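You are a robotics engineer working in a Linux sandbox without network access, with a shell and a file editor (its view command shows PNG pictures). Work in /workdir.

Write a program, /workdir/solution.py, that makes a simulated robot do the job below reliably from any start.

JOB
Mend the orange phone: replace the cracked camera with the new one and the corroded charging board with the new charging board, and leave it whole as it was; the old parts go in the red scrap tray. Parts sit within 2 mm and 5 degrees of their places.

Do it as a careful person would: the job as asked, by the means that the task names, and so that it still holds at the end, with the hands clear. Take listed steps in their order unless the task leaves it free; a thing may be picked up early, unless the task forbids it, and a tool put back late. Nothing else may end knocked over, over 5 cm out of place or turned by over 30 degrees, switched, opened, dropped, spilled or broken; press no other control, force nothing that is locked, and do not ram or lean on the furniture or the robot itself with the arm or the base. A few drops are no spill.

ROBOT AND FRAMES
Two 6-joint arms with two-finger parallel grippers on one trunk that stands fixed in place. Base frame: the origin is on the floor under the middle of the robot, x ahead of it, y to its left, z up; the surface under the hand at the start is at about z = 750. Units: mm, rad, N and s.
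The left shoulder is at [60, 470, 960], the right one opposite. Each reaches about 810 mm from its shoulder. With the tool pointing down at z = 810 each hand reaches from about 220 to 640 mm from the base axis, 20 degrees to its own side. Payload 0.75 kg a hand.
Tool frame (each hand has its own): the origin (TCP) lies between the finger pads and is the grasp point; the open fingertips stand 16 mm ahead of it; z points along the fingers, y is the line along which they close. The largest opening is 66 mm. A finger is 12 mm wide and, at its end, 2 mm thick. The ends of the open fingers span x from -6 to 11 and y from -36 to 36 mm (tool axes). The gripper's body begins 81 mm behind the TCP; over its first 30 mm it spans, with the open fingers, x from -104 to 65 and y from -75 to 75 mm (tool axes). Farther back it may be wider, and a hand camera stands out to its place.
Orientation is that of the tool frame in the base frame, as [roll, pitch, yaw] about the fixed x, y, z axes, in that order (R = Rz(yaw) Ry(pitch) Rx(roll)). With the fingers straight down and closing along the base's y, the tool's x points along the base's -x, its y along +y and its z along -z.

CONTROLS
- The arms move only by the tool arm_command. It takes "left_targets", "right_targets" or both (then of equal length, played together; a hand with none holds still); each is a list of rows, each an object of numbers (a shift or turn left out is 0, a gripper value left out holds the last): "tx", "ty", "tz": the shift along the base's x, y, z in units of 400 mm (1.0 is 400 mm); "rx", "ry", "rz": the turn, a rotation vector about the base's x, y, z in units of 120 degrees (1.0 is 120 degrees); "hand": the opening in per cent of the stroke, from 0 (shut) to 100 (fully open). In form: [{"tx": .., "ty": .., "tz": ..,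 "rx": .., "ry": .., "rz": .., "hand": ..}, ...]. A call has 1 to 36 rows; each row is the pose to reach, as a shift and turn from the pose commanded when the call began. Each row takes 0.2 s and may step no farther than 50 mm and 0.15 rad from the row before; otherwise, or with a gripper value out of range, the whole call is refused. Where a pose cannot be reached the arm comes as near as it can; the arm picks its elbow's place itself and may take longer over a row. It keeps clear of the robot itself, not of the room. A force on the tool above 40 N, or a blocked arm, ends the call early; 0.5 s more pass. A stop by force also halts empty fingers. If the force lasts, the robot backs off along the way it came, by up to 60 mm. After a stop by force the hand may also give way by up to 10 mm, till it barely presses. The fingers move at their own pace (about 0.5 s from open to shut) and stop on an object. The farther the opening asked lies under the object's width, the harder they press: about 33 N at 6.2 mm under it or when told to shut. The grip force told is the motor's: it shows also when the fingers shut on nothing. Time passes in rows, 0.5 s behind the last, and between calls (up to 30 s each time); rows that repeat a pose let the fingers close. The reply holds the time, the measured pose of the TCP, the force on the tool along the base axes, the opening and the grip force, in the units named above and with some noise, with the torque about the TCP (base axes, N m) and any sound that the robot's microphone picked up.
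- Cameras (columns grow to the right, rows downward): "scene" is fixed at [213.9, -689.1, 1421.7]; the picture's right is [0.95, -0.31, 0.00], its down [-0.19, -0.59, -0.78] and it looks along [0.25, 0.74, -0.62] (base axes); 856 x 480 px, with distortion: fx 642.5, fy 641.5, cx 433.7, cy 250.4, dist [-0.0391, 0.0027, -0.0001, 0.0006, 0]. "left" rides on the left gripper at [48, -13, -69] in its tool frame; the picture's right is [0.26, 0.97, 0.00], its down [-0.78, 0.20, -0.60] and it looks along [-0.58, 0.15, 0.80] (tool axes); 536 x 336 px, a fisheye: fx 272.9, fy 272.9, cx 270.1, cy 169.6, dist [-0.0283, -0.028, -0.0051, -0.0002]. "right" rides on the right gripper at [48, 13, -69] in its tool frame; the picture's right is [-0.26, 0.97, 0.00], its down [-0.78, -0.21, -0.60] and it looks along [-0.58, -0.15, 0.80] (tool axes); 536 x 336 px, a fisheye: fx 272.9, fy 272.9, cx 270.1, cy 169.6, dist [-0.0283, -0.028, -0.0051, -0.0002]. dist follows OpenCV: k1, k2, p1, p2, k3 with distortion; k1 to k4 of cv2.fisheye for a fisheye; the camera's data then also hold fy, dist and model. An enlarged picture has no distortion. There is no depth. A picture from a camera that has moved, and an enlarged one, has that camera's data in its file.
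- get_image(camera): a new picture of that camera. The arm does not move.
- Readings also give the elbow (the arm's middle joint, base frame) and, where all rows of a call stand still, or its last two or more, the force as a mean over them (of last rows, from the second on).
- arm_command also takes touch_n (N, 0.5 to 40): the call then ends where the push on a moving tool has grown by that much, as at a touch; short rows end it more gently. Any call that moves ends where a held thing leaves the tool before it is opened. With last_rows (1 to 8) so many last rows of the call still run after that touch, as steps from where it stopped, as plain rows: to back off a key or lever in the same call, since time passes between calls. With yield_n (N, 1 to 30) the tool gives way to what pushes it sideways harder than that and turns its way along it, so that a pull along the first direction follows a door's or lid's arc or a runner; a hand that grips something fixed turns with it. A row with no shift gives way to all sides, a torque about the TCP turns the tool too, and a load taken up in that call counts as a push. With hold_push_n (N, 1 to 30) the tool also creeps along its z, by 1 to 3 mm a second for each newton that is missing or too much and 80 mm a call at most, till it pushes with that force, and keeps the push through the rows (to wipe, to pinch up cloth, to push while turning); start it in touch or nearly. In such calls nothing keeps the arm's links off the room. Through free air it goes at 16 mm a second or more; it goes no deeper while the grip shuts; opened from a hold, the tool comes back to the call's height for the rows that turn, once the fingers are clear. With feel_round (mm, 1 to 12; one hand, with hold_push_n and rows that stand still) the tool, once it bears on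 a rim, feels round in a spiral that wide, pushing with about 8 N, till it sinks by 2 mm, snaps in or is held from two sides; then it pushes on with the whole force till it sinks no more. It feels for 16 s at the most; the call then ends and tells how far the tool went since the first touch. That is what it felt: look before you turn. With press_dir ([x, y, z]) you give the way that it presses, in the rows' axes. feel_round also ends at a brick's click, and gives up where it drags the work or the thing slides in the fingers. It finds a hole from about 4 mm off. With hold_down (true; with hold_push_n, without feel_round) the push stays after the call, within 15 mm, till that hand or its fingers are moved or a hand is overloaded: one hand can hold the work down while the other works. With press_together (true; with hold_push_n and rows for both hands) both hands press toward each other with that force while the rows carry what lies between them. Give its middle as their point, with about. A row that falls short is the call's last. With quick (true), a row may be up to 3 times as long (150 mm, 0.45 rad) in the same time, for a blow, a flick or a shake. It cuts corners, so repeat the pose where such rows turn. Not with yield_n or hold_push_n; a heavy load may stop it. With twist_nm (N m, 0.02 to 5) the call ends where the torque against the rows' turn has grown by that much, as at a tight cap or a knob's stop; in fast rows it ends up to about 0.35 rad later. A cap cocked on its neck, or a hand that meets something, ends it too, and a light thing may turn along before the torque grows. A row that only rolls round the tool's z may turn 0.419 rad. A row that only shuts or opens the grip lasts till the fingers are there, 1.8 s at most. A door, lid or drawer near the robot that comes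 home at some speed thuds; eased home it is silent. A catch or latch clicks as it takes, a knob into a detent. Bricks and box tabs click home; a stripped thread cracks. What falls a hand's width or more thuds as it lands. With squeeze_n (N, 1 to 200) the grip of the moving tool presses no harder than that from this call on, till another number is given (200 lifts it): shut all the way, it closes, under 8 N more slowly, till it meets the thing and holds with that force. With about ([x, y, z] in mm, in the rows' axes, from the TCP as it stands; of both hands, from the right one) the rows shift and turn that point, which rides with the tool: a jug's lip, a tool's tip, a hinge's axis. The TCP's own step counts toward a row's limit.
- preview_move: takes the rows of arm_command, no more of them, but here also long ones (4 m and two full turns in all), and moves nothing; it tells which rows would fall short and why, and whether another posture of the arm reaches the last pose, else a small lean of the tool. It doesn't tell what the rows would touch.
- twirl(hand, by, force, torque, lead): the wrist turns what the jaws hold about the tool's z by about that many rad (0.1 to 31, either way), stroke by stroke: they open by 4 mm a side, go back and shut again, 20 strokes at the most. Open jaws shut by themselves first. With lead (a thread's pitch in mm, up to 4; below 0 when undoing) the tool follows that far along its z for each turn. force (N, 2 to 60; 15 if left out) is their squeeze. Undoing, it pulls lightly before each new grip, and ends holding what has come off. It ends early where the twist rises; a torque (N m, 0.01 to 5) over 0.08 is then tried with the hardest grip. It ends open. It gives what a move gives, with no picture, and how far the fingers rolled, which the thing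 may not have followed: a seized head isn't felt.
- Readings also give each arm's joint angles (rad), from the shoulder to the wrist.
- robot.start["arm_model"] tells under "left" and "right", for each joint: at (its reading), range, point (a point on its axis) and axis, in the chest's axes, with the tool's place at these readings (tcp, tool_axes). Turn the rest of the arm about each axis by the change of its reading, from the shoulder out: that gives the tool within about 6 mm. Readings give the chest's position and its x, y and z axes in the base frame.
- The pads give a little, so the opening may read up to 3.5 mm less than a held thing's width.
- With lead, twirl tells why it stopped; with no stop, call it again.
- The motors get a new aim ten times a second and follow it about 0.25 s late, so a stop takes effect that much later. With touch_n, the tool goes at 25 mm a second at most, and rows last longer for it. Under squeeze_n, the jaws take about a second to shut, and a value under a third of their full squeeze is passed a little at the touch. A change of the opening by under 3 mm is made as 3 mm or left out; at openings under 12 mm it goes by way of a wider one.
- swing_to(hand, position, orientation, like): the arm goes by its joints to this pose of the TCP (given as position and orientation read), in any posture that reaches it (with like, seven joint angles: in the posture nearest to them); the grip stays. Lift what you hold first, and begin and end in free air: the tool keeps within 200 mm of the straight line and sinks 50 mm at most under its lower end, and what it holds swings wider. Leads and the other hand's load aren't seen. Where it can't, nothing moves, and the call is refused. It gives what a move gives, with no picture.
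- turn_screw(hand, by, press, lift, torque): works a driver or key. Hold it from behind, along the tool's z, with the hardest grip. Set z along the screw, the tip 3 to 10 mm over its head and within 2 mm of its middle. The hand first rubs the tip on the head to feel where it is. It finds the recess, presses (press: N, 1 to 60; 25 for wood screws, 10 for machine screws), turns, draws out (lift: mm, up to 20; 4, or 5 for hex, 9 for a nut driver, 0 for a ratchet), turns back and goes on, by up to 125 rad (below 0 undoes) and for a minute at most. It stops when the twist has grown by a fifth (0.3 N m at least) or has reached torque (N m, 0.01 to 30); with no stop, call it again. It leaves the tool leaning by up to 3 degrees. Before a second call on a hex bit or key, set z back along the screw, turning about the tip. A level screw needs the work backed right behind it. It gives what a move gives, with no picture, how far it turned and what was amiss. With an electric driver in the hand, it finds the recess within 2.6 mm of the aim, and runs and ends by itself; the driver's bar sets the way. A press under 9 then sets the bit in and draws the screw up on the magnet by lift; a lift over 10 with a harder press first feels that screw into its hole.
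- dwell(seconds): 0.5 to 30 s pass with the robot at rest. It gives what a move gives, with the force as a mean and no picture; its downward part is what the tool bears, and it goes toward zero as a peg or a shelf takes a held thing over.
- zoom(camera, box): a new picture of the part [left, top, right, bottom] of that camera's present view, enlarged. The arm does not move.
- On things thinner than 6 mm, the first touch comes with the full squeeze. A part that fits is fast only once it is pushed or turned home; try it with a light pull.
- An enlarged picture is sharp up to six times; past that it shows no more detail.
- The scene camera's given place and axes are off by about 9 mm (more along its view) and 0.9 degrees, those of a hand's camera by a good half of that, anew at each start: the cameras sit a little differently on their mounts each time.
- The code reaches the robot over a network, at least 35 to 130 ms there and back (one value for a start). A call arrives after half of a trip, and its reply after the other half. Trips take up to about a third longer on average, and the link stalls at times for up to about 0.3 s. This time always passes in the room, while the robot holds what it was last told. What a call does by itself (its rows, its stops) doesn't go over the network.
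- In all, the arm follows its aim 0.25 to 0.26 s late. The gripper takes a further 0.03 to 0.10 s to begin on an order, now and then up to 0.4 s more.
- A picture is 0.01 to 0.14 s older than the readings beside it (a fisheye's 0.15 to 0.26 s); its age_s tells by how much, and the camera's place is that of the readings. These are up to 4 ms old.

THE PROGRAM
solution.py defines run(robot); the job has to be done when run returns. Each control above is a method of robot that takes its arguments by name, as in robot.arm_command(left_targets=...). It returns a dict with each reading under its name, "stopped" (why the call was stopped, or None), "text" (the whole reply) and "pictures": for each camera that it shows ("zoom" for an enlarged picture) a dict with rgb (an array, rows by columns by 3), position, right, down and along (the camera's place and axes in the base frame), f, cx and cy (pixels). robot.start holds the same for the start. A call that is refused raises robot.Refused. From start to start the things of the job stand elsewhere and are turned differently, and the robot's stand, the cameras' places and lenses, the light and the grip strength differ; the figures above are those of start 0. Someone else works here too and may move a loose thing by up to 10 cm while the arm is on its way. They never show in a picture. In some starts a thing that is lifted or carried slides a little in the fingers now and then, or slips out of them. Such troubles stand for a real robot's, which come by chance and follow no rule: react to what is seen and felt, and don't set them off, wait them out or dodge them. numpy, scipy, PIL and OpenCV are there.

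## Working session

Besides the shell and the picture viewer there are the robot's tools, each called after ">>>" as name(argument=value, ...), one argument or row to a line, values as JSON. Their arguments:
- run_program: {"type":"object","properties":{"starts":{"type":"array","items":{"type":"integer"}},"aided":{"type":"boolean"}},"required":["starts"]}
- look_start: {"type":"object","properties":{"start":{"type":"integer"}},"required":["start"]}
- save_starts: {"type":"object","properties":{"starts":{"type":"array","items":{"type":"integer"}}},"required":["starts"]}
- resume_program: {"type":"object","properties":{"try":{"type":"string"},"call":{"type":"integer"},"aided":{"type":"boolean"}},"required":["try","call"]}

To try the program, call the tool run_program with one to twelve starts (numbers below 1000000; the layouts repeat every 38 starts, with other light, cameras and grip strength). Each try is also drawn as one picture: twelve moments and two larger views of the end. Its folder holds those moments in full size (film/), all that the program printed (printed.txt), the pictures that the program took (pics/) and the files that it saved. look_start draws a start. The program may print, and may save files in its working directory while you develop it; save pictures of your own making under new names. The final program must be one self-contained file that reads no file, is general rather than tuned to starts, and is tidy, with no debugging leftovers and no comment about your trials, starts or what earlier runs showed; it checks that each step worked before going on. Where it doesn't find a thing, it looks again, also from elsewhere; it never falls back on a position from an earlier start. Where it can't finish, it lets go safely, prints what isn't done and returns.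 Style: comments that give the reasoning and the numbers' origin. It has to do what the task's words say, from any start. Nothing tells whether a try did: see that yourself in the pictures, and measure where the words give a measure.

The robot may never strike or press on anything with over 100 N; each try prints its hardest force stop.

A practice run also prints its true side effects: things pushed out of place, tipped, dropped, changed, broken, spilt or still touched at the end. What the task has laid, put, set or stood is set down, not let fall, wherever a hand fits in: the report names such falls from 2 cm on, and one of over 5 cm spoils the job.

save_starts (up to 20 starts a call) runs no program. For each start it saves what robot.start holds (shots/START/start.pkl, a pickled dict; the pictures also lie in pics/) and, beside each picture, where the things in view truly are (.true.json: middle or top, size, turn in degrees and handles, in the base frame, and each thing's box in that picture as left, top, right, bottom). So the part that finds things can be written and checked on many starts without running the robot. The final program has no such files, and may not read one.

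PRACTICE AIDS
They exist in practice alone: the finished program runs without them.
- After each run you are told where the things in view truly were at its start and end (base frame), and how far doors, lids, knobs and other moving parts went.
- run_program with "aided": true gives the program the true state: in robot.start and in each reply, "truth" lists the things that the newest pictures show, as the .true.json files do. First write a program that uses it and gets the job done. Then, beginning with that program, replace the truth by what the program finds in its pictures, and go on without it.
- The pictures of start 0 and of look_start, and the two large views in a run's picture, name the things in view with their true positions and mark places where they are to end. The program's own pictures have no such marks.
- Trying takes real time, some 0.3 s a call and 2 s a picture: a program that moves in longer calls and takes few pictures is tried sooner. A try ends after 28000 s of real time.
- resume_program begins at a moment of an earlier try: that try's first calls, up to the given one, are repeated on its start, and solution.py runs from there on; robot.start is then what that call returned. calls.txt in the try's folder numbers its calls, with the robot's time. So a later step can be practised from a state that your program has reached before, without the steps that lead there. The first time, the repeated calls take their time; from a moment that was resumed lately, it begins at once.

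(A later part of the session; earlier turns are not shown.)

```bash
cd /workdir; ls; ls runs | tail -12; wc -l src/*.py dev/*.py; cat src/a_head.py
```

```text
dev
pics
runs
shots
solution.py
src
start0
013_start12
013_start4
014_start0
014_start4
015_start4
016_start4
017_start0
017_start1
017_start11
017_start12
017_start3
017_start7
    92 src/a_head.py
   252 src/c_vision.py
   212 src/c_wshapes.py
    91 src/c_xmodel.py
   266 src/d_arm.py
   115 src/e_hand.py
   585 src/f_job.py
    29 dev/an1.py
    96 dev/ba.py
    24 dev/ba2.py
    44 dev/base.py
    11 dev/build.py
    62 dev/common.py
    62 dev/common_old.py
     4 dev/ed.py
    55 dev/fingerba.py
    82 dev/harness.py
    69 dev/harness_old.py
    25 dev/kin.py
  1613 dev/lib.py
    11 dev/mont.py
    69 dev/off.py
    14 dev/plot.py
    33 dev/sag.py
    14 dev/spec.py
     8 dev/sum4.py
    12 dev/sum6.py
    17 dev/t.py
    85 dev/vis.py
    24 dev/x1.py
    16 dev/x2.py
    12 dev/x3.py
    44 dev/x4.py
    14 dev/x5.py
    54 dev/x6.py
  4216 total
"""Mend the orange phone."""
import copy

import cv2
import numpy as np
from scipy.optimize import least_squares
from scipy.spatial import ConvexHull
from scipy.spatial.transform import Rotation


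class Mishap(Exception):
    """Something went wrong that a new attempt may put right."""


class Trouble(Exception):
    """A step did not work and could not be put right."""


# ---------------------------------------------------------------- poses

inv = np.linalg.inv
norm = np.linalg.norm
DEG = np.pi / 180
DOWN = np.diag([-1.0, 1.0, -1.0])  # tool axes with the fingers straight down


def rot(vector):
    return cv2.Rodrigues(np.array(vector, float))[0]


def rotvec(matrix):
    return Rotation.from_matrix(matrix[:3, :3]).as_rotvec()


def pose(place=(0, 0, 0), axes=np.eye(3)):
    matrix = np.eye(4)
    matrix[:3, :3], matrix[:3, 3] = axes, place
    return matrix


def flat(x, y, z, yaw=0.0):
    return pose((x, y, z), rot((0, 0, yaw)))


def small(six):
    """The pose for a shift and a rotation vector."""
    return pose(six[:3], rot(six[3:]))


def six(matrix):
    return np.r_[matrix[:3, 3], rotvec(matrix)]


def gap(goal, now):
    """Shift and turn from one pose to another, in the axes that both are given in."""
    return np.r_[goal[:3, 3] - now[:3, 3], rotvec(goal[:3, :3] @ now[:3, :3].T)]


def shifted(start, by):
    """The pose moved by a shift (and a turn about its own origin)."""
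    by = np.r_[by, 0, 0, 0][:6]
    return pose(start[:3, 3] + by[:3], rot(by[3:]) @ start[:3, :3])


def carry(matrix, points):
    return np.asarray(points, float) @ matrix[:3, :3].T + matrix[:3, 3]


def yaw_of(matrix):
    return np.arctan2(matrix[1, 0], matrix[0, 0])


def heading_of(tools):
    """The way a hand's camera faces, which is the tool's -x."""
    return np.arctan2(-tools[..., 1, 0], -tools[..., 0, 0])


def tilt_of(matrix):
    return np.arccos(np.clip(matrix[2, 2], -1, 1))


def unit(vectors):
    return vectors / np.maximum(norm(vectors, axis=-1, keepdims=True), 1e-9)


def spread(mm, degrees):
    """Standard deviations of a pose: one or three values each for shift and turn."""
    return np.r_[np.broadcast_to(mm, 3), np.broadcast_to(degrees, 3) * DEG].astype(float)


def note(*what):  #DEV
    pass  #DEV
```

```bash
cd /workdir; cat src/d_arm.py
```

```text
# ---------------------------------------------------------------- arm

JOINTS = [0, 1, 3, 4, 5, 6]  # of the seven readings; the third is no joint
STIFFNESS = np.array([45, 280, 240, 11, 39, 12]) * 1e3  # N mm / rad, from presses on the mat
# A joint moves only while its aim lies outside this band (rad) round it, measured by small steps.
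BAND = np.array([5, 12.5, 7.5, 3, 2.5, 5.5]) * 1e-3
# The arm's weight shifts the bands' middles, by so much for each mm that the tool stands out from the joint.
SAG = np.array([0, 40, 30, 0, 0, 0]) * 1e-6
SAG_DRIFT = np.array([2, 10, 10, 8, 8, 2]) * 1e-3  # what that misses, for each rad of posture
IDLE = np.array([1, 1, 1.5, 3, 1, 5]) * 1e-3  # rad, each worth about half a millimetre
SCATTER = spread(0.5, 0.1)  # by this much the same move ends elsewhere each time
ELBOW_LEAST = 0.5  # rad; the elbow is straight at 0.2, and near that it answers poorly
WRIST = 200.0  # from the TCP back to the wrist
REACH = 590.0  # from shoulder to wrist; 599 at ELBOW_LEAST, and corrections need some room
TABLE = 750.0


class Arm:
    """One arm: its kinematics, what its pictures have taught about them, and exact moves.

    Poses are in the station's frame. The readings are some degrees off, which is modelled by
    offsets of the joints, the base and the hand; what is left at the last look is added as it is.
    """

    def __init__(self, robot, side, sounds):
        self.robot, self.side, self.sounds = robot, side, sounds
        model, chest = robot.start["arm_model"][side], np.array(robot.start["chest position"])
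        self.zero = np.array(model["at"])[JOINTS]
        self.points = np.array(model["point"])[JOINTS] + chest
        self.axes = unit(np.array(model["axis"])[JOINTS])
        self.home = pose(model["tcp"] + chest, Rotation.from_matrix(np.transpose(model["tool_axes"])).as_matrix())
        self.read(robot.start)
        self.aim = self.q.copy()
        self.slack = np.r_[np.zeros(6), BAND]  # the bands' middles and half widths, learned on the way
        self.doubt = np.diag(np.r_[SAG_DRIFT / 2, BAND / 4 + 1e-3] ** 2)
        self.base = flat(0, 0, -TABLE)  # the base frame in the station's frame
        self.errors = np.zeros(18)
        self.rest = np.zeros(6)
        self.looks = []
        camera = View(robot.start["pictures"][side]).pose
        self.mount = inv(self.reading) @ camera

    # -- kinematics

    def forward(self, q):
        """The tool's pose in the base frame by the readings q, and its Jacobian."""
        motion, points, axes = np.eye(4), [], []
        for point, axis, angle in zip(self.points, self.axes, q - self.zero):
            points.append(carry(motion, point))
            axes.append(motion[:3, :3] @ axis)
            turn = rot(axis * angle)
            motion = motion @ pose(point - turn @ point, turn)
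        tool = motion @ self.home
        return tool, np.vstack([np.cross(axes, tool[:3, 3] - np.array(points)).T, np.transpose(axes)])

    def modelled(self, q, errors):
        tool, jacobian = self.forward(q + errors[:6])
        base = small(errors[6:12]) @ self.base
        return base @ tool @ small(errors[12:]), np.kron(np.eye(2), base[:3, :3]) @ jacobian

    def truly(self, q):
        tool, jacobian = self.modelled(q, self.errors)
        return shifted(tool, self.rest), jacobian

    @property
    def tool(self):
        return self.truly(self.q)[0]

    def solve(self, goal, q=None, model=None):
        """The readings at which the tool is at goal; None if the arm does not reach it."""
        q = np.array(self.q if q is None else q)
        if model is None:
            model, q[2] = self.truly, max(q[2], ELBOW_LEAST)
        scale = np.array([1, 1, 1, 200, 200, 200])
        for _ in range(40):
            tool, jacobian = model(q)
            miss, jacobian = gap(goal, tool) * scale, jacobian * scale[:, None]
            if norm(miss) < 0.01:
                return q
            step = np.linalg.solve(jacobian.T @ jacobian + np.eye(6), jacobian.T @ miss)
            q += step * min(1, 0.2 / abs(step).max())
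        return None

    @property
    def shoulder(self):
        return carry(small(self.errors[6:12]) @ self.base, self.points[1]) + self.rest[:3]

    def strain(self, tools):
        """How awkward each of these poses is for the arm; infinite where it is out of bounds."""
        reach = tools[..., :3, :] @ inv(small(self.errors[12:])) @ (0, 0, -WRIST, 1) - self.shoulder
        stretch, heading, lean = norm(reach, axis=-1), heading_of(tools), np.arccos(np.clip(-tools[..., 2, 2], -1, 1))
        skew = heading - np.arctan2(reach[..., 1], reach[..., 0]) / 2
        strain = (np.maximum(stretch - 565, 0) / 20) ** 2 + (lean / (14 * DEG)) ** 2 + (skew / (70 * DEG)) ** 2
        return np.where((stretch > 300) & (stretch < REACH) & (abs(heading) < 102 * DEG) & (lean < 32 * DEG), strain, np.inf)

    def learn(self, tool):
        """Take in that the tool is now seen to be at this pose."""
        fresh = all(abs(q - self.q).max() > 0.06 for q, _ in self.looks)
        if fresh:
            self.looks = self.looks[-24:] + [(self.q.copy(), tool)]
            expected = np.r_[np.array([2, 1, 1, 5, 3, 5]) * DEG, spread((15, 15, 5), (0.3, 0.3, 2)), spread(3, 1)]

            def misses(scaled):
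                return np.concatenate([gap(seen, self.modelled(q, scaled * expected)[0]) / spread(0.5, 0.15)
                                       for q, seen in self.looks] + [scaled])
            self.errors = least_squares(misses, self.errors / expected, max_nfev=4).x * expected
        self.rest = gap(tool, self.modelled(self.q, self.errors)[0])

    # -- calls

    def read(self, reply):
        side = self.side
        axes = Rotation.from_euler("xyz", reply[side + "_orientation"]).as_matrix()
        self.reading = pose(reply[side + "_position"], axes)
        # The pose is told ten times as finely as the angles, so they are worked back from it.
        rough = np.array(reply[side + "_joint angles"])[JOINTS]
        q = self.solve(self.reading, rough, self.forward)
        self.q = rough if q is None else q
        self.force = np.array(reply[side + "_wrist_force"])
        self.opening = reply[side + "_opening"]
        self.listen(reply)

    def listen(self, reply):
        for line in reply["text"].splitlines():
            if line.startswith("heard: "):
                self.sounds += line[len("heard: "):].split(", ")

    def swing(self, goal):
        """Go to a pose of the base frame by the joints, after which the aim is known exactly."""
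        angles = Rotation.from_matrix(goal[:3, :3]).as_euler("xyz")
        self.read(self.robot.swing_to(hand=self.side, position=goal[:3, 3].tolist(), orientation=angles.tolist()))
        self.aim = self.solve(goal, self.q, self.forward)

    def send(self, aims, opening=None):
        """Play one row for each of these aims (joint angles)."""
        for first in range(0, len(aims), 36):
            start, rows = self.forward(self.aim)[0], []
            for aim in aims[first:first + 36]:
                change = gap(self.forward(aim)[0], start) / spread(400, 120)
                rows.append(dict(zip(("tx", "ty", "tz", "rx", "ry", "rz"), change.tolist())))
                if opening is not None:
                    rows[-1]["hand"] = float(np.clip(100 * opening / STROKE, 0, 100))
            reply = self.robot.arm_command(**{self.side + "_targets": rows})
            self.read(reply)
            self.aim = aim.copy()
            if reply["stopped"] or "out of reach" in reply["text"]:
                self.aim = self.q + np.clip(0, self.lead(-1), self.lead(1))
                raise Mishap(reply["stopped"] or "a row fell short")

    def fingers(self, opening):
        """Open or shut the fingers with the arm at ease, so that the jolt does not move it."""
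        self.send([self.q + self.lead(0)] * 3, opening)

    # -- exact moves

    def lead(self, way, q=None):
        """How far the aims must lie from the joints for these to move this way (-1, 0 or 1 each)."""
        return SAG * self.forward(self.q if q is None else q)[1][2] + self.slack[:6] + way * self.slack[6:]

    def follow(self, path, opening=None, free=True, least=IDLE):
        """Go along these readings, with each joint's aim leading it by its friction band.

        A joint that has less than the least to go is left where it sticks, or keeps its lead.
        """
        last = ([self.q] + path)[-2]
        path = np.array([self.q, *path[:-1], *(path[-1] + share * (last - path[-1]) for share in (0.35, 0.12, 0))])  # ease in
        way, turned, aims = np.zeros(6), path[0], []
        for k in range(1, len(path)):
            ahead = path[k:] - path[k - 1]
            beyond = abs(ahead) > least
            onward = np.where(beyond.any(0), np.sign(ahead[beyond.argmax(0), range(6)]), way)
            way, turned = onward, np.where(onward == way, turned, path[k - 1])
            if not aims:
                aims.append(path[0] + self.lead(way))  # take up the slack first, so that the path is straight
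            aims.append(path[k] + self.lead(way, path[k]))
        self.send(aims + [aims[-1]], opening)
        self.doubt[:6, :6] += np.diag((SAG_DRIFT * abs(path[-1] - path[0]).max()) ** 2)
        if free:  # a Kalman step on the bands, from the joints that have surely moved
            moved = abs(path[-1] - turned) > 0.006
            to_joints = inv(self.forward(self.q)[1])[moved] * SCATTER
            seen = np.c_[np.eye(6), np.diag(way)][moved]
            gain = self.doubt @ seen.T @ inv(seen @ self.doubt @ seen.T + to_joints @ to_joints.T + 2e-6 * np.eye(moved.sum()))
            self.slack = self.slack + gain @ (path[-1] - self.q)[moved]
            self.doubt = self.doubt - gain @ seen @ self.doubt
        note("follow", self.side, path[0], path[-1], self.q, way, turned, free, len(path), self.slack, self.forward(self.q)[1][2])  #DEV

    def path(self, goals, pace):
        path, now, q = [], self.tool, self.q
        for goal in goals:
            change = gap(goal, now)
            count = int(np.ceil(max(norm(change[:3]) / pace, norm(change[3:]) / 0.08, 1)))
            for k in range(1, count + 1):
                q = self.solve(shifted(now, change * k / count), q)
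                if q is None or q[2] < ELBOW_LEAST - 0.15:
                    raise Mishap("a place is out of the arm's reach")
                path.append(q)
            now = goal
        return path

    def move(self, *goals, pace=25.0, opening=None, free=True):
        """Go along straight lines through these poses, pace mm a row."""
        self.follow(self.path(goals, pace), opening, free)

    def slant(self):
        """The way the tool goes, for each mm of height, when the shoulder alone turns."""
        way = self.truly(self.q)[1][:, 1]
        return way / way[2]

    def settle(self, goal, within, tries=8, slanted=False):
        """Nudge the joints till the tool is within these bounds (mm, rad) of the goal.

        Every joint that is moved misses a little, so as few as will do are moved. With slanted,
        what counts sideways is how far the tool is from the shoulder's arc through the goal.
        """
        measure = np.eye(6)
        measure[:2, 2] = -self.slant()[:2] * slanted
        measure /= within[:, None]
        for attempt in range(tries + 1):
            tool, jacobian = self.truly(self.q)
            miss, jacobian = measure @ gap(goal, tool), measure @ jacobian
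            if abs(miss).max() < 1 or attempt == tries:
                note("settle", attempt, miss * within)  #DEV
                return abs(miss).max() < 1
            scatter = inv(self.forward(self.q)[1]) * SCATTER
            options = []
            for pattern in range(1, 64):
                chosen = [j for j in range(6) if pattern >> j & 1]
                step = np.zeros(6)
                step[chosen] = np.linalg.lstsq(jacobian[:, chosen], miss, rcond=None)[0]
                cost = norm(miss - jacobian @ step) ** 2 + norm(jacobian[:, chosen] @ scatter[chosen]) ** 2
                options.append((cost, pattern, step))
            self.follow([self.q + min(options)[2]], least=1e-4)

    def sink(self, depth):
        """Go down by the shoulder alone: the other joints stick, so the tool cannot stray sideways."""
        turn = -np.eye(6)[1] * depth / self.truly(self.q)[1][2, 1]
        self.follow([self.q + share * turn for share in (0.35, 0.7, 1)], free=False, least=1e-4)

    def level(self, z):
        """Bring the tool to this height by the shoulder; where that sticks, it is led on by more."""
        more = 0.0
        for _ in range(4):
            high = self.tool[2, 3] - z
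            if abs(high) < 0.35:
                break
            self.sink(high + more)
            left = self.tool[2, 3] - z
            more = 0.6 * left + more if left / high > 0.5 else 0.0

    def bear(self, forces):
        """Push straight down with the fingertips, harder step by step (N), till a snap is heard.

        The joints' known stiffness gives the force far better than the readings do.
        """
        q, snaps = self.q, self.sounds.count("snap")
        tool, jacobian = self.truly(q)
        give = jacobian.T @ np.r_[0, 0, -1, np.cross(tool[:3, :3] @ TIPS, (0, 0, -1))] / STIFFNESS
        for force in forces:
            aim = q + force * give + self.lead(np.clip(force * give / self.slack[6:], -1, 1))
            self.send([(self.aim + aim) / 2] + [aim] * 3)
            note("bear", force, gap(self.tool, tool)[:3], self.force)  #DEV
            if self.sounds.count("snap") > snaps:
                return
        self.send([(self.aim + self.q + self.lead(0)) / 2] + [self.q + self.lead(0)] * 2)
```

```bash
cd /workdir; cat src/e_hand.py; cat src/c_xmodel.py
```

```text
# ---------------------------------------------------------------- looking with a hand

# Boxes of the hand camera's picture; the fingertips are near column 268, row 105.
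WIDE, MIDDLE = [70, 20, 470, 280], [120, 10, 420, 200]


def facing(heading, lean=0.0):
    """The tool's axes with the fingers down, or leaning so that they point a little ahead."""
    return rot((0, 0, heading)) @ rot((0, -lean, 0)) @ DOWN


class Hand(Arm):
    """An arm that tells from its camera where its tool truly is."""

    def __init__(self, robot, side, sounds):
        super().__init__(robot, side, sounds)
        picture = robot.start["pictures"][side]
        self.centre, self.f, self.size = (picture["cx"], picture["cy"]), picture["f"], np.array(picture["rgb"].shape[1::-1])
        self.sign = 1 if side == "left" else -1
        self.looked = None  # the tool's pose at the last look
        self.calibrated = False

    def view(self, box):
        reply = self.robot.zoom(camera=self.side, box=box)
        self.listen(reply)
        view = View(reply["pictures"]["zoom"])
        self.attach([view])
        return view

    def attach(self, views):
        for view in views:
            view.pose, view.fingers = self.tool @ self.mount, (finger_shape(self.opening), self.tool)

    def box(self, point, radius):
        """The part of the fisheye's picture that shows this much round a point."""
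        ray = carry(inv(self.tool @ self.mount), point)
        half = np.clip(self.f * radius / norm(ray), 90, 150) * np.array([1, 0.7])
        middle = np.clip(self.centre + self.f * unit(ray[:2]) * np.arccos(unit(ray)[2]), half, self.size - half)
        return [int(v) for v in np.r_[middle - half, middle + half]]

    def park(self):
        self.swing(pose((300, 300 * self.sign, 1050), DOWN))

    def calibrate(self):
        """Find where the camera sits on the hand from the outline of the fingers."""
        corner = pose(self.mount[:3, 3])
        ahead = inv(self.mount) @ corner
        sightings = []
        for opening in (40, STROKE):
            self.fingers(opening)
            for box in (WIDE, MIDDLE):
                sightings.append((self.view(box), ahead, finger_edges(self.opening).moved(inv(corner))))
        found, share, error = fit_edges(sightings, spread((6, 4, 5), 0.5))
        self.calibrated = share > 0.6
        if self.calibrated:
            self.mount = inv(ahead @ found @ inv(corner))
        note("mount", self.mount[:3, 3], six(found)[3:] / DEG, share, error[:3], error[3:] / DEG)  #DEV

    def align(self, views, tool, edges, scene, sigma, search=True):
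        """Fit the tool's pose, from a guess, to these edges: the pose and the share of them seen."""
        self.rest = gap(tool, self.modelled(self.q, self.errors)[0])
        self.attach(views)
        sightings = [(view, inv(self.mount), seen_edges(view, scene + [view.fingers], edges).moved(inv(tool))) for view in views]
        found, share, _ = fit_edges(sightings, sigma, search=search)
        return tool @ inv(found), share * min(1, sum(len(s[2]) for s in sightings) / 60)

    def locate(self, fixed, scene, boxes):
        """Look, and correct the tool's pose by the mat's grid and the things that stand fast.

        After a long way, or where that fails, the grid alone tells the pose up to whole squares,
        and the things tell which square it is.
        """
        views, guess = [self.view(box) for box in boxes], self.tool
        things = Edges.join(shape.edges.moved(place) for shape, place in fixed)
        edges = Edges.join([things, grid_edges(guess[:2, 3], 70 + guess[2, 3])])
        way = np.inf if self.looked is None else norm(gap(guess, self.looked) / spread(50, 15))
        tool, share = self.align(views, guess, edges, scene, spread(1, 0.35) * min(1 + way, 4.5)) if self.looks else (guess, 0)
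        if share < 0.5:
            camera = pose_over_grid(views[0], guess @ self.mount)
            if camera is not None:
                tool = camera @ inv(self.mount)
                tool[:2, 3] += GRID * np.round((guess[:2, 3] - tool[:2, 3]) / GRID)
                squares = [(x, y, 0) for x in (0, -GRID, GRID) for y in (0, -GRID, GRID)]
                shares = [self.align(views, shifted(tool, by), things, scene, spread(0.7, 0.2), False)[1] for by in squares]
                note("squares", np.array(shares))  #DEV
                tool = shifted(tool, squares[np.argmax(shares) if max(shares) > 0.55 else 0])
        if share < 0.5 or norm(tool[:3, 3] - guess[:3, 3]) > 0.7:
            tool, share = self.align(views, tool, edges, scene, spread(1, 0.35), False)
        note("located", self.side, tool[:3, 3], gap(tool, guess)[:3], gap(tool, guess)[3:] / DEG, round(share, 2))  #DEV
        if share < 0.4:
            self.rest = gap(guess, self.modelled(self.q, self.errors)[0])
            raise Mishap("the mat's grid is not to be seen")
        self.learn(tool)
        self.looked = tool
        self.attach(views)
        for view in views:  #DEV
            note("view", view, self.tool, self.opening)  #DEV
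        return views

    def gaze(self, point, height, turn):
        """A pose, the fingertips at this height, from which the point shows between the fingers.

        The hand faces the point from the shoulder's side, or from this far round it.
        """
        toward = point - self.shoulder
        axes = facing(np.arctan2(toward[1], toward[0]) + turn)
        camera = self.mount[:3, 3]
        drop = height - point[2] + TIP - camera[2]
        for slope in np.arange(0.6, 1.5, 0.1):  # ahead over down; the tips themselves are at 0.5
            tool = pose(point - axes @ (camera + drop * np.array([-slope, -camera[1] / 85, 1])), axes)
            if np.isfinite(self.strain(tool)):
                return tool
        return None


# ---------------------------------------------------------------- what the things look like

GRID = 25.0  # the mat's squares
STROKE = 66.0
TIP = 16.0  # the fingertips' place along the tool's z
TIPS = np.array([3.1, 0, TIP])  # their middle; they are 10 mm wide
MAT, ORANGE, DARK, GREY = (90, 160, 205), (255, 130, 55), (35, 35, 38), (95, 95, 95)
RED, WHITE, STEEL, GREEN = (215, 55, 45), (235, 230, 225), (190, 180, 165), (45, 85, 60)
BLUE, COPPER, YELLOW = (35, 75, 170), (215, 125, 35), (235, 200, 70)


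def finger_edges(opening):
    """The fingers' outline as the hand camera sees it: tip, far side and back, by triangulation."""
    edges = []
    for side in (-1, 1):
        def point(x, y, z):
            return x, side * (opening / 2 + y), z
        lines = [(point(8.16, 0, TIP), point(-1.94, 0, TIP)),
                 (point(-1.94, 0, TIP), point(-14.73, 3.55, -20)),
                 (point(12.69, 15.1, -10), point(8.16, 1.28, TIP))]
        edges += [Edges.line(*line[::-side], (-1, -1, -1), pitch) for line, pitch in zip(lines, (0.4, 1.0, 1.0))]
    return Edges.join(edges)


def finger_shape(opening):
    """What the fingers hide, with a little to spare."""
    blocks = []
    for side in (-1, 1):
        low, high = ring(-2.6, 8.9, -0.6, 2.2, TIP + 0.6), ring(-29.5, 23, 6.5, 45, -58)
        blocks.append([(rim + [0, opening / 2, 0]) * [1, side, 1] for rim in (low, high)] + [None])
    return Shape("fingers", *blocks)


def hand_points(opening):
    """Points on the fingers' four edges and under the hand camera, to keep clear of things."""
    rises = np.array([0, 2, 4, 7, 10, 14, 18, 23, 28, 34, 42])[:, None, None]
    across, outward = np.array([(0, 0), (0.5, 0), (1, 0), (0, 1), (0.25, 1), (0.5, 1), (0.75, 1), (1, 1)]).T[:, None, :, None]
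    x = -2 + 10.2 * across + rises * (0.53 * across - 0.36)
    y = (opening / 2 + 0.1 * rises + outward * (2 + 0.42 * rises)) * np.array([-1, 1])
    fingers = np.stack(np.broadcast_arrays(x, y, TIP - rises), -1).reshape(-1, 3)
    return np.vstack([fingers, ring(26, 70, -35, 35, -66, 20)])


def grid_edges(middle, half):
    lines = []
    for k in (0, 1):
        for place in np.arange(GRID * np.ceil((middle[k] - half) / GRID), middle[k] + half, GRID):
            ends = np.array([[place, middle[1 - k] - half, 0], [place, middle[1 - k] + half, 0]])
            lines.append(Edges.line(*(ends[:, [1, 0, 2]] if k else ends), [np.nan] * 3, 4.0))
    return Edges.join(lines)


def mirrored(*blocks, axis=1):
    flip = np.where(np.arange(3) == axis, -1, 1)
    return blocks + tuple((low * flip, high * flip, colour) for low, high, colour in blocks)


def label(x, y, z, colour):
    return block(x, y, (z - 0.1, z), colour)


# The phone's parts as they sit in it, measured by triangulation from many hand-camera pictures:
# the origin lies on the mat under the phone's middle, and x points to the camera's end.
HOLDER = Shape("holder", block((-85, 85), (-51, 51), (0, 8), GREY, 6), block((-67, 67), (-32, 32), (31.6, 32.3), DARK, 8),
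               *mirrored(*mirrored(block((17, 27), (32.4, 38.2), (31.6, 32), RED), block((17, 27), (32, 39), (8, 29), None),
                                   disc(78, 44, 5, (8, 9), None)), axis=0), blunt=1, pitch=1.5)
CHASSIS = Shape("chassis", block((-65, 65), (-30, 30), (32.6, 32.7), STEEL, 6),
                *mirrored(block((-62.1, -61.1), (8, 24), (32.7, 33.5), DARK), block((-41.4, -39.8), (8, 24), (32.7, 33.4), DARK),
                          block((-60.9, -41.8), (24.3, 27), (32.7, 33.4), DARK), block((-37.7, -36.2), (8, 27), (32.7, 33.4), DARK),
                          block((26.2, 27.7), (8, 27), (32.7, 33.4), DARK), block((-30, 20), (27.3, 31), (32.7, 33.2), DARK)),
                *mirrored(block((64.4, 66), (-20, 20), (32.7, 33.2), DARK), axis=0),
                block((30, 44.8), (-27, 27), (32.7, 33.5), GREEN), block((57.3, 62), (-27, 27), (32.7, 33.5), GREEN),
                block((40, 60), (-27, 10.7), (32.7, 33.5), GREEN), block((40, 60), (23.3, 27), (32.7, 33.5), GREEN),
                block((44, 59), (-14, 4), (33.5, 34.8), STEEL), block((34, 46), (-25, -16), (33.5, 34.6), STEEL),
                block((31, 35), (-6, 6), (33.5, 34.2), DARK), pitch=1.5)
CAMERA = Shape("camera", block((45.1, 56.9), (11.1, 22.9), (32.7, 36.6), STEEL), disc(51, 17, 4.5, (36.6, 37.5), DARK), pitch=0.5)
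BOARD = Shape("board", block((-60.7, -41.7), (-24, 24), (32.8, 33.5), BLUE), block((-52.5, -43.5), (-10, 10), (33.5, 36.4), STEEL),
              block((-62, -54.2), (-4, 4), (33.5, 36.1), STEEL), label((-41.7, 18.3), (-6, 6), 32.95, COPPER))
COVER = Shape("cover", block((28, 64), (-29, 29), (33.1, 37.8), DARK, 1), label((32, 60), (-17, 8), 38, STEEL),
              label((32, 49), (-25, -10), 38, STEEL))
BATTERY = Shape("battery", block((-36, 26), (-27, 27), (33.5, 37.6), DARK, 1.5), label((11.7, 25.1), (-25, 25), 38.1, YELLOW),
                label((-29.1, -21.6), (-21.6, 10), 38.1, WHITE))
SPEAKER = Shape("speaker", block((-63.6, -37.7), (-29, 29), (33.1, 37.8), DARK, 1), label((-58.5, -44.5), (6.1, 24.2), 38, STEEL),
                label((-59.5, -53.5), (-7.8, -3.8), 38, STEEL), label((-59.5, -53.5), (-15.8, -11.8), 38, STEEL))
BACK = Shape("back", block((-67, 67), (-32, 32), (33.1, 39), ORANGE, 8), disc(51, 17, 7, (39.4, 39.55), WHITE),
             disc(51, 17, 5, (39.55, 39.6), None), disc(55, 4, 2, (39.4, 39.5), WHITE))
TRAY = Shape("tray", block((-46, 46), (-58, 58), (0, 4), RED), *mirrored(block((-43, 43), (57.5, 61.6), (0, 19.5), RED)),
             *mirrored(block((45.5, 49.6), (-55, 55), (0, 19.5), RED), *mirrored(block((42, 50), (54, 62), (0, 19.5), None)), axis=0), pitch=2.0)
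SHAPES = {s.name: s for s in (HOLDER, CHASSIS, CAMERA, BOARD, COVER, BATTERY, SPEAKER, BACK, TRAY)}  #DEV
```

```bash
cd /workdir; sed -n 1,330p src/f_job.py
```

```text
# ---------------------------------------------------------------- the parts and how they are held

class Grip:
    """A way to hold a part: the frame between the fingertips and the tool's pose, in the part's frame."""

    def __init__(self, frame, width, lean, cost):
        self.frame, self.width, self.cost = frame, width, cost
        self.opening = min(STROKE, width + 7)
        # A leaning fingertip holds near its lower corner, and that corner must not go any deeper.
        axes = facing(0, lean)
        touch = axes @ (TIPS + (0.14 * lean / DEG, 0, 0))
        self.tool = frame @ pose((-touch[0], 0, -(axes @ (TIPS + (5, 0, 0)))[2]), axes)


class Part:
    """A thing of the job and where it was last seen."""

    def __init__(self, name, shape, sides=(), least=0.65):
        """Each of the sides to hold it by is (x, y, z, yaw, width, cost). Least is the share of edges that shows it."""
        self.name, self.shape, self.least = name, shape, least
        self.grips = [Grip(flat(x, y, z, (yaw + flip) * DEG), width, lean * DEG, cost)
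                      for x, y, z, yaw, width, cost in sides for flip in (0, 180) for lean in (0, 6, 12, 18, 24)]
        self.place = None
        self.sure = False  # it has been measured where it lies

    @property
    def middle(self):
        return carry(self.place, self.shape.foot)


# The tips go to about 2 mm over a part's underside, so they stay clear of what it lies on. The
# first sides are those that leave room in the phone; the others serve where these are blocked.
BACK_SIDES = [(0, 0, 35.3, 0, 64, 0), (-25, 0, 35.3, 0, 64, 4), (25, 0, 35.3, 0, 64, 4)]
BATTERY_SIDES = [(-5, 0, 35, 0, 54, 0), (-22, 0, 35, 0, 54, 4), (12, 0, 35, 0, 54, 4), (-5, 0, 35, 90, 62, 5)]
SPEAKER_SIDES = [(-50.7, 0, 35, 0, 58, 0), *((-50.7, y, 35, 90, 26, 4 + abs(y) / 10) for y in (0, -18, 18))]
COVER_SIDES = [(46, 0, 35, 0, 58, 0), *((46, y, 35, 90, 36, 4 + abs(y) / 10) for y in (0, -18, 18))]
CAMERA_SIDES = [(51, 17, 34.4, 0, 12, 0), (51, 17, 34.4, 90, 12, 1)]
BOARD_SIDES = [(-48, 0, 34.4, 0, 20, 0)]  # by its steel can


# ---------------------------------------------------------------- the job

ASIDE, BETWEEN, SCRAP, SEAT = "aside", "down on the way", "in the scrap tray", "in the phone"
TRAY_FLOOR, PAD, PEDESTAL = 4.0, 2.4, 11.0  # heights; the new parts wait on pedestals on a pad
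LEVELS = (0.0, PAD, PEDESTAL)
LEVEL, ANY_TILT = [(0, 0, 0)], [(0, 0, 0)] + [tuple(0.4 * rot((0, 0, k * np.pi / 4))[0]) for k in range(8)]
NEAR = spread((0.8, 0.6, 1.5), (0.8, 0.8, 0.5))
FINE = spread((0.3, 0.3, 0.9), (0.5, 0.5, 0.25))  # a seat draws a part in from 1.4 mm and 1 degree
RELAY = 5.0  # what it is worth, in an arm's strain, not to set a part down on the way


class Job:
    def __init__(self, robot):
        self.robot = robot
        self.sounds = []  # a part "snap"s as it clicks in and "pop"s as it comes out
        self.unexplained = 0  # pops that no pressing has undone
        self.hands = Hand(robot, "right", self.sounds), Hand(robot, "left", self.sounds)
        self.hand = None  # the one at work; the other is parked
        self.back = Part("phone back", BACK, BACK_SIDES)
        self.battery = Part("battery", BATTERY, BATTERY_SIDES, 0.55)
        self.speaker = Part("speaker housing", SPEAKER, SPEAKER_SIDES, 0.55)
        self.cover = Part("mainboard cover", COVER, COVER_SIDES, 0.55)
        self.old_camera = Part("cracked camera", CAMERA, CAMERA_SIDES, 0.55)
        self.new_camera = Part("new camera", CAMERA, CAMERA_SIDES)
        self.old_board = Part("corroded charging board", BOARD, BOARD_SIDES, 0.42)
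        self.new_board = Part("new charging board", BOARD, BOARD_SIDES, 0.55)
        self.tray = Part("scrap tray", TRAY)
        self.inside = [self.battery, self.speaker, self.cover, self.old_camera, self.old_board]
        self.parts = [self.back, *self.inside, self.new_camera, self.new_board, self.tray]
        self.phone = None  # the pose of the phone, and so of every part that sits in it
        self.load = self.grip = self.hold = None  # the part in the hand, and its pose in the tool's frame
        self.mat = np.zeros((600, 600), bool)  # where bare mat has been seen, in squares of 2 mm

    # -- looking

    def scene(self, without=None):
        """The models of all that is known, as (shape, pose)."""
        if self.load:
            self.load.place = self.hand.tool @ self.hold
        things = [(part.shape, part.place) for part in self.parts if part.place is not None and part is not without]
        return things + [(shape, self.phone) for shape in (HOLDER, CHASSIS) if self.phone is not None]

    def look(self, point=None, radius=0.0):
        """Take a wide picture, and a closer one of what lies round a point, and locate the hand by them."""
        boxes = [WIDE] if point is None else [WIDE, self.hand.box(point, radius + 10)]
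        scene = self.scene()
        views = self.hand.locate([thing for thing in scene if thing[1] is self.phone], scene, boxes)
        colours, points, valid = views[0].from_above(views[0].pose[:2, 3], (260, 260), 0, 2)
        self.mat[self.squares(points[valid & is_mat(colours)])] = True
        return views

    @staticmethod
    def squares(points):
        return tuple(np.moveaxis(np.clip((points[..., :2] + (200, 600)) / 2, 0, 599).astype(int), -1, 0))

    def use(self, hand):
        """Bring this hand over the mat, after parking the other."""
        if hand is self.hand:
            return
        if self.hand:
            self.hand.move(shifted(self.hand.tool, (0, 0, max(0, 80 - self.hand.tool[2, 3]))))
            self.hand.park()
        self.hand = hand
        # Where the hand is at ease and sees the middle of the bench; then farther out and aside.
        for x, y, heading in ((330, 130, 20), (330, 30, 30), (400, 200, 0), (260, 100, 0), (330, 330, 0)):
            y = hand.sign * (y if hand.sign < 0 else y - 90)
            hand.swing(pose((x, y, 890), facing(-hand.sign * heading * DEG * (1 if hand.sign < 0 else 2))))
            if not hand.calibrated:
                hand.calibrate()
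            try:
                if hand.calibrated:
                    return self.look()
            except Mishap:
                pass
        raise Trouble(f"the {hand.side} hand does not see the mat")

    def watch(self, point, height, turn=0.0):
        """Move a hand to where it sees this point, with its fingers open. False if neither can."""
        for hand in sorted(self.hands, key=lambda hand: hand is not self.hand):
            if hand.gaze(point, height, turn) is not None:
                self.use(hand)
                tool = hand.gaze(point, height, turn)
                if tool is not None:
                    self.travel(tool, STROKE)
                    return True
        return False

    def spot(self, part, views, middle, radius, tilts=LEVEL):
        """The places, best first, at which these pictures seem to show the part."""
        shape, scene = part.shape, self.scene(part)
        twins = [other.middle for other in self.parts if other.shape is shape and other is not part and other.place is not None]
        raised = BACK.foot[2] if self.phone is None else PEDESTAL if part.place is None and part.grips else 0.0
        sigma = spread((2.5, 2.5, 0.5), (0.5, 0.5, 3 + 50 / shape.radius)) + spread((0, 0, 2), (5, 5, 0)) * (tilts is ANY_TILT)
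        found = []
        for view in views:
            places = likely_places(view, shape, middle, radius, Relief(scene, middle), tilts, raised)
            for score, place in [p for p in places if all(norm((carry(p[1], shape.foot) - twin)[:2]) > 9 for twin in twins)][:5]:
                place, share = measure(views, scene, shape, place, sigma)
                note("spot", part, place, share, score)  #DEV
                if share > part.least - 0.05 and score > 0.35:
                    found.append((score + share, place))
        return [place for _, place in sorted(found, key=lambda f: -f[0])]

    def inspect(self, part, place):
        """Measure a part from two sides, which also gives its height. True if it is there."""
        shape, views = part.shape, []
        middle = carry(place, shape.foot)
        for turn in (-25, 25, 0, -50):
            if len(views) < 2 and self.watch(middle, max(middle[2] + 25, 50, 1.2 * shape.radius), turn * DEG):
                views.append(self.look(middle, shape.radius + 10)[-1])
        if not views:
            return False
        scene = self.scene(part)
        guesses = [place] + self.spot(part, views[:1], middle, 25)[:2]
        sight = middle - views[0].pose[:3, 3]
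        guesses += [shifted(guess, sight * (level - carry(guess, shape.foot)[2]) / sight[2])
                    for guess in guesses[1:2] for level in (0, PEDESTAL) if part.grips and middle[2] < 15]
        sigma = spread(2, (4, 4, 3 + 30 / shape.radius))
        place, share = max((measure(views, scene, shape, guess, sigma) for guess in guesses), key=lambda m: m[1])
        note("inspected", part, place, share)  #DEV
        # Nearly level and nearly at the height of something to lie on means that it lies on that.
        middle = carry(place, shape.foot)
        level = min((*LEVELS, Relief(scene, middle)(middle)), key=lambda level: abs(level - middle[2]))
        if abs(level - middle[2]) < 1.4 and tilt_of(place) < 1.3 / shape.radius and level < 20:
            place = flat(*middle[:2], level, yaw_of(place)) @ pose(-shape.foot)
            place, share = measure(views, scene, shape, place, spread((1, 1, 0.01), (0.01, 0.01, 2)))
        if shape is CAMERA:  # it looks the same from all four sides, so it has turned least
            quarters = np.round((yaw_of(self.phone if part.place is None else part.place) - yaw_of(place)) / (np.pi / 2))
            place = place @ flat(*shape.foot, quarters * np.pi / 2) @ pose(-shape.foot)
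        if share >= part.least:
            part.place, part.sure = place, True
        return part.sure

    def search(self, parts, lookouts, tilts=LEVEL):
        """Look round these points, each from a given side, till all the parts are found."""
        for point, turn in lookouts:
            if all(part.sure for part in parts) or not self.watch(point, 100, turn * DEG):
                continue
            views = self.look(point, 100)
            for part in parts:
                if not part.sure:
                    any(self.inspect(part, place) for place in self.spot(part, views, point, 130, tilts)[:2])

    def find(self, part):
        """Find a part that is not where it was: it may have fallen, or have been moved by 10 cm."""
        if not self.inspect(part, part.place):
            middle = part.middle * (1, 1, 0)
            self.search([part], [(middle, 0), (middle, -45), (middle, 45)])
            ways = ((0, 0, -20), (-60, 0, 0), (0, -70, -40), (0, 70, 0), (50, 0, 30), (0, 0, -90))
            self.search([part], [(middle + (x, y, 0), turn) for x, y, turn in ways], ANY_TILT)
        if not part.sure:
            raise Trouble(f"the {part.name} is nowhere to be seen")

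    def survey(self):
        """Find the phone, and everything else that the job needs before it is opened."""
        self.hands[1].park()
        self.use(self.hands[0])
        bench = ((450, -120), (450, 30), (450, -270), (330, -120), (330, 100), (330, -330), (570, -150))
        self.search([self.back], [(np.array([x, y, 0.0]), 0) for x, y in bench])
        if not self.back.sure:
            raise Trouble("the phone is nowhere to be seen")
        # It is clamped level, at the height of its holder.
        place = flat(*self.back.middle[:2], 0, yaw_of(self.back.place))
        views = []
        for x, turn in ((-20, -60), (20, 0), (0, -30)):
            if self.watch(carry(place, (x, 0, BACK.top)), 65, turn * DEG):
                views += self.look(carry(place, (x, 0, BACK.top)), BACK.radius)
        self.phone, share = measure(views, [], BACK, place, spread((1, 1, 0.001), (0.001, 0.001, 1)))
        note("phone", self.phone, share)  #DEV
        for part in [self.back, *self.inside]:
            part.place, part.sure = self.phone, True
        wanted = [self.new_camera, self.new_board, self.tray]
        around = ((-60, 140), (60, 140), (-150, 60), (-60, -140), (60, -140), (-150, -60), (-130, 200), (30, 220))
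        self.search(wanted, [(self.phone[:3, 3] + (x, y, 0), turn) for turn in (0, -35) for x, y in around])
        for part in wanted:
            if not part.sure:
                raise Trouble(f"the {part.name} is nowhere to be seen")

    def see(self, part, views=None, mm=2.5):
        """Measure a part again where it lies; it has not changed its height."""
        views = views or self.look(part.middle, part.shape.radius)
        sigma = spread((mm, mm, 0.05), (0.05, 0.05, mm * (0.6 + 12 / part.shape.radius)))
        place, share = measure(views, self.scene(part), part.shape, part.place, sigma)
        note("see", part, place, share)  #DEV
        if share >= part.least and not (part.place is self.phone and self.at_home(part, place)):
            part.place = place
        elif share < part.least and part.place is not self.phone:  # in the phone, glare on its steel can hide a part
            part.sure = False
            raise Mishap(f"the {part.name} is not where it was")

    def at_home(self, part, place, mm=0.8):
        """Whether this pose is the part's own in the phone, as far as pictures can tell."""
        foot = pose(part.shape.foot)
        miss = gap(place @ foot, self.phone @ foot)
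        return norm(miss[:3]) < mm and norm(miss[3:]) * part.shape.radius < mm

    def see_load(self, sigma=spread((0.4, 0.05, 0.25), (0.2, 0.3, 0.05))):
        """Measure how the part sits in the fingers, for it may have slid or turned between them.

        Their faces keep it centred and square, so it is free only in their plane.
        """
        part, hand, frame = self.load, self.hand, self.grip.frame
        if abs(hand.opening + 1.1 - self.grip.width) > 2:  # the pads give by 1.1 mm
            raise Mishap(f"the fingers have lost the {part.name}")
        views = self.look(carry(hand.tool, TIPS), part.shape.radius)
        scene = self.scene(part)
        place, share = measure(views, scene, part.shape, part.place, sigma, frame)
        if share < 0.85:
            slid = measure(views, scene, part.shape, part.place, spread((3, 0.05, 1.5), (1, 7, 0.05)), frame)
            if slid[1] > share + 0.12:
                place, share = slid
        note("load", part, place, share, six(inv(part.place @ frame) @ place @ frame))  #DEV
        if share > 0.5:
            self.hold = inv(hand.tool) @ place
        return views

    # -- planning

    def spots(self, part, where):
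        """The poses in which the part could be put there, and what each costs."""
        shape = part.shape
        if where == SEAT:
            return self.phone[None], np.zeros(1)
        if where == SCRAP:
            middle, steps, margins, turns = self.tray.middle + (0, 0, TRAY_FLOOR), np.arange(-55, 56, 5), (3, 6), 24
        else:
            middle, steps, margins, turns = self.phone[:3, 3], np.arange(-255, 256, 15), (7, 15), 12
        feet = np.stack(np.meshgrid(steps, steps, [0]), -1).reshape(-1, 3) + middle
        yaws = yaw_of(self.phone) + np.linspace(0, 2 * np.pi, turns, endpoint=False)
        places = np.repeat([flat(0, 0, 0, yaw) @ pose(-shape.foot) for yaw in yaws], len(feet), 0)
        feet = np.tile(feet, (turns, 1))
        places[:, :3, 3] += feet
        sole = np.vstack([(shape.sole - shape.foot) * size + shape.foot for size in (1, 0.7, 0.35)])
        points = np.einsum("kij,nj->kni", places[:, :3, :3], sole) + places[:, None, :3, 3]
        free, roomy = ((abs(Relief(self.scene(part), middle, margin)(points) - middle[2]) < 1).all(1) for margin in margins)
        if where == SCRAP:
            return places[free], (norm(feet - middle, axis=1) / 60 + 1.5 * ~roomy)[free]
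        # Bare mat, and not beyond the phone, where the hand would come near the leaflet.
        bare = cv2.morphologyEx(self.mat.astype(np.uint8), cv2.MORPH_CLOSE, np.ones((4, 4), np.uint8))
        bare = cv2.erode(bare, np.ones((9, 9), np.uint8))
        free &= bare[self.squares(points)].all(1) & (feet[:, 0] < middle[0] + 50)
        cost = norm(feet - part.middle, axis=1) / 100 + 2 * ~roomy
        if where == ASIDE:  # what both hands reach is kept free for passing parts on
            cost += np.clip(720 - np.max([norm((feet - hand.shoulder)[:, :2], axis=1) for hand in self.hands], 0), 0, None) / 30
        return places[free], cost[free]

    def costs(self, part, hand, grips, places):
        """For each grip and each pose of the part: the arm's strain, and how tight it is for the fingers."""
        exact, roomy = (Relief(self.scene(part), part.middle, margin) for margin in (0, 4))
        costs = []
        for grip in grips:
            tools = places @ grip.tool
            cost = hand.strain(tools)
            within = np.isfinite(cost)
            points = np.einsum("kij,nj->kni", tools[within, :3, :3], hand_points(grip.opening)) + tools[within, None, :3, 3]
            cost[within] += np.where(exact.gap(points) < 0, np.inf, np.clip(-roomy.gap(points), 0, 4) / 2)
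            costs.append(cost + grip.cost / 2)
        return np.array(costs)

    def plan(self, part, where):
        """Choose hand, grip and goal. Where no one grip will do, the goal is a stop on the mat."""
        def table(places):
            return np.array([self.costs(part, hand, part.grips, places) for hand in self.hands])

        start = table(part.place[None]) + np.array([hand is not self.hand for hand in self.hands])[:, None, None]
        goals, liking = self.spots(part, where)
        end = table(goals) + liking
        total = start + end
        if where != ASIDE and total.size and not total.min() < RELAY + start.min() + end.min():
            stops, liking = self.spots(part, BETWEEN)
            stop = table(stops)
            onward = (stop + end.min(2, keepdims=True)).min((0, 1)) + liking + RELAY
            if stops.size and not total.min() < (start + stop + onward).min():
                goals, total, where = stops, start + stop + onward, BETWEEN
        if not total.size or np.isinf(total.min()):
            raise Trouble(f"there is no way to get hold of the {part.name} and put it {where}")
        hand, grip, goal = np.unravel_index(total.argmin(), total.shape)
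        note("plan", part, where, self.hands[hand].side, part.grips[grip], goals[goal], total.min())  #DEV
        return self.hands[hand], part.grips[grip], goals[goal], where

    # -- moving

    def travel(self, goal, opening=None):
        """Go to a pose over whatever lies between. A load is carried low, so that it cannot fall far."""
        hand, start = self.hand, self.hand.tool
        points, floor, clearance, pace = hand_points(max(hand.opening, opening or 0)), 55, 18, 25
        if self.load:
            points, floor, clearance, pace = np.vstack([points, carry(self.hold, self.load.shape.sole)]), 24, 9, 12
```

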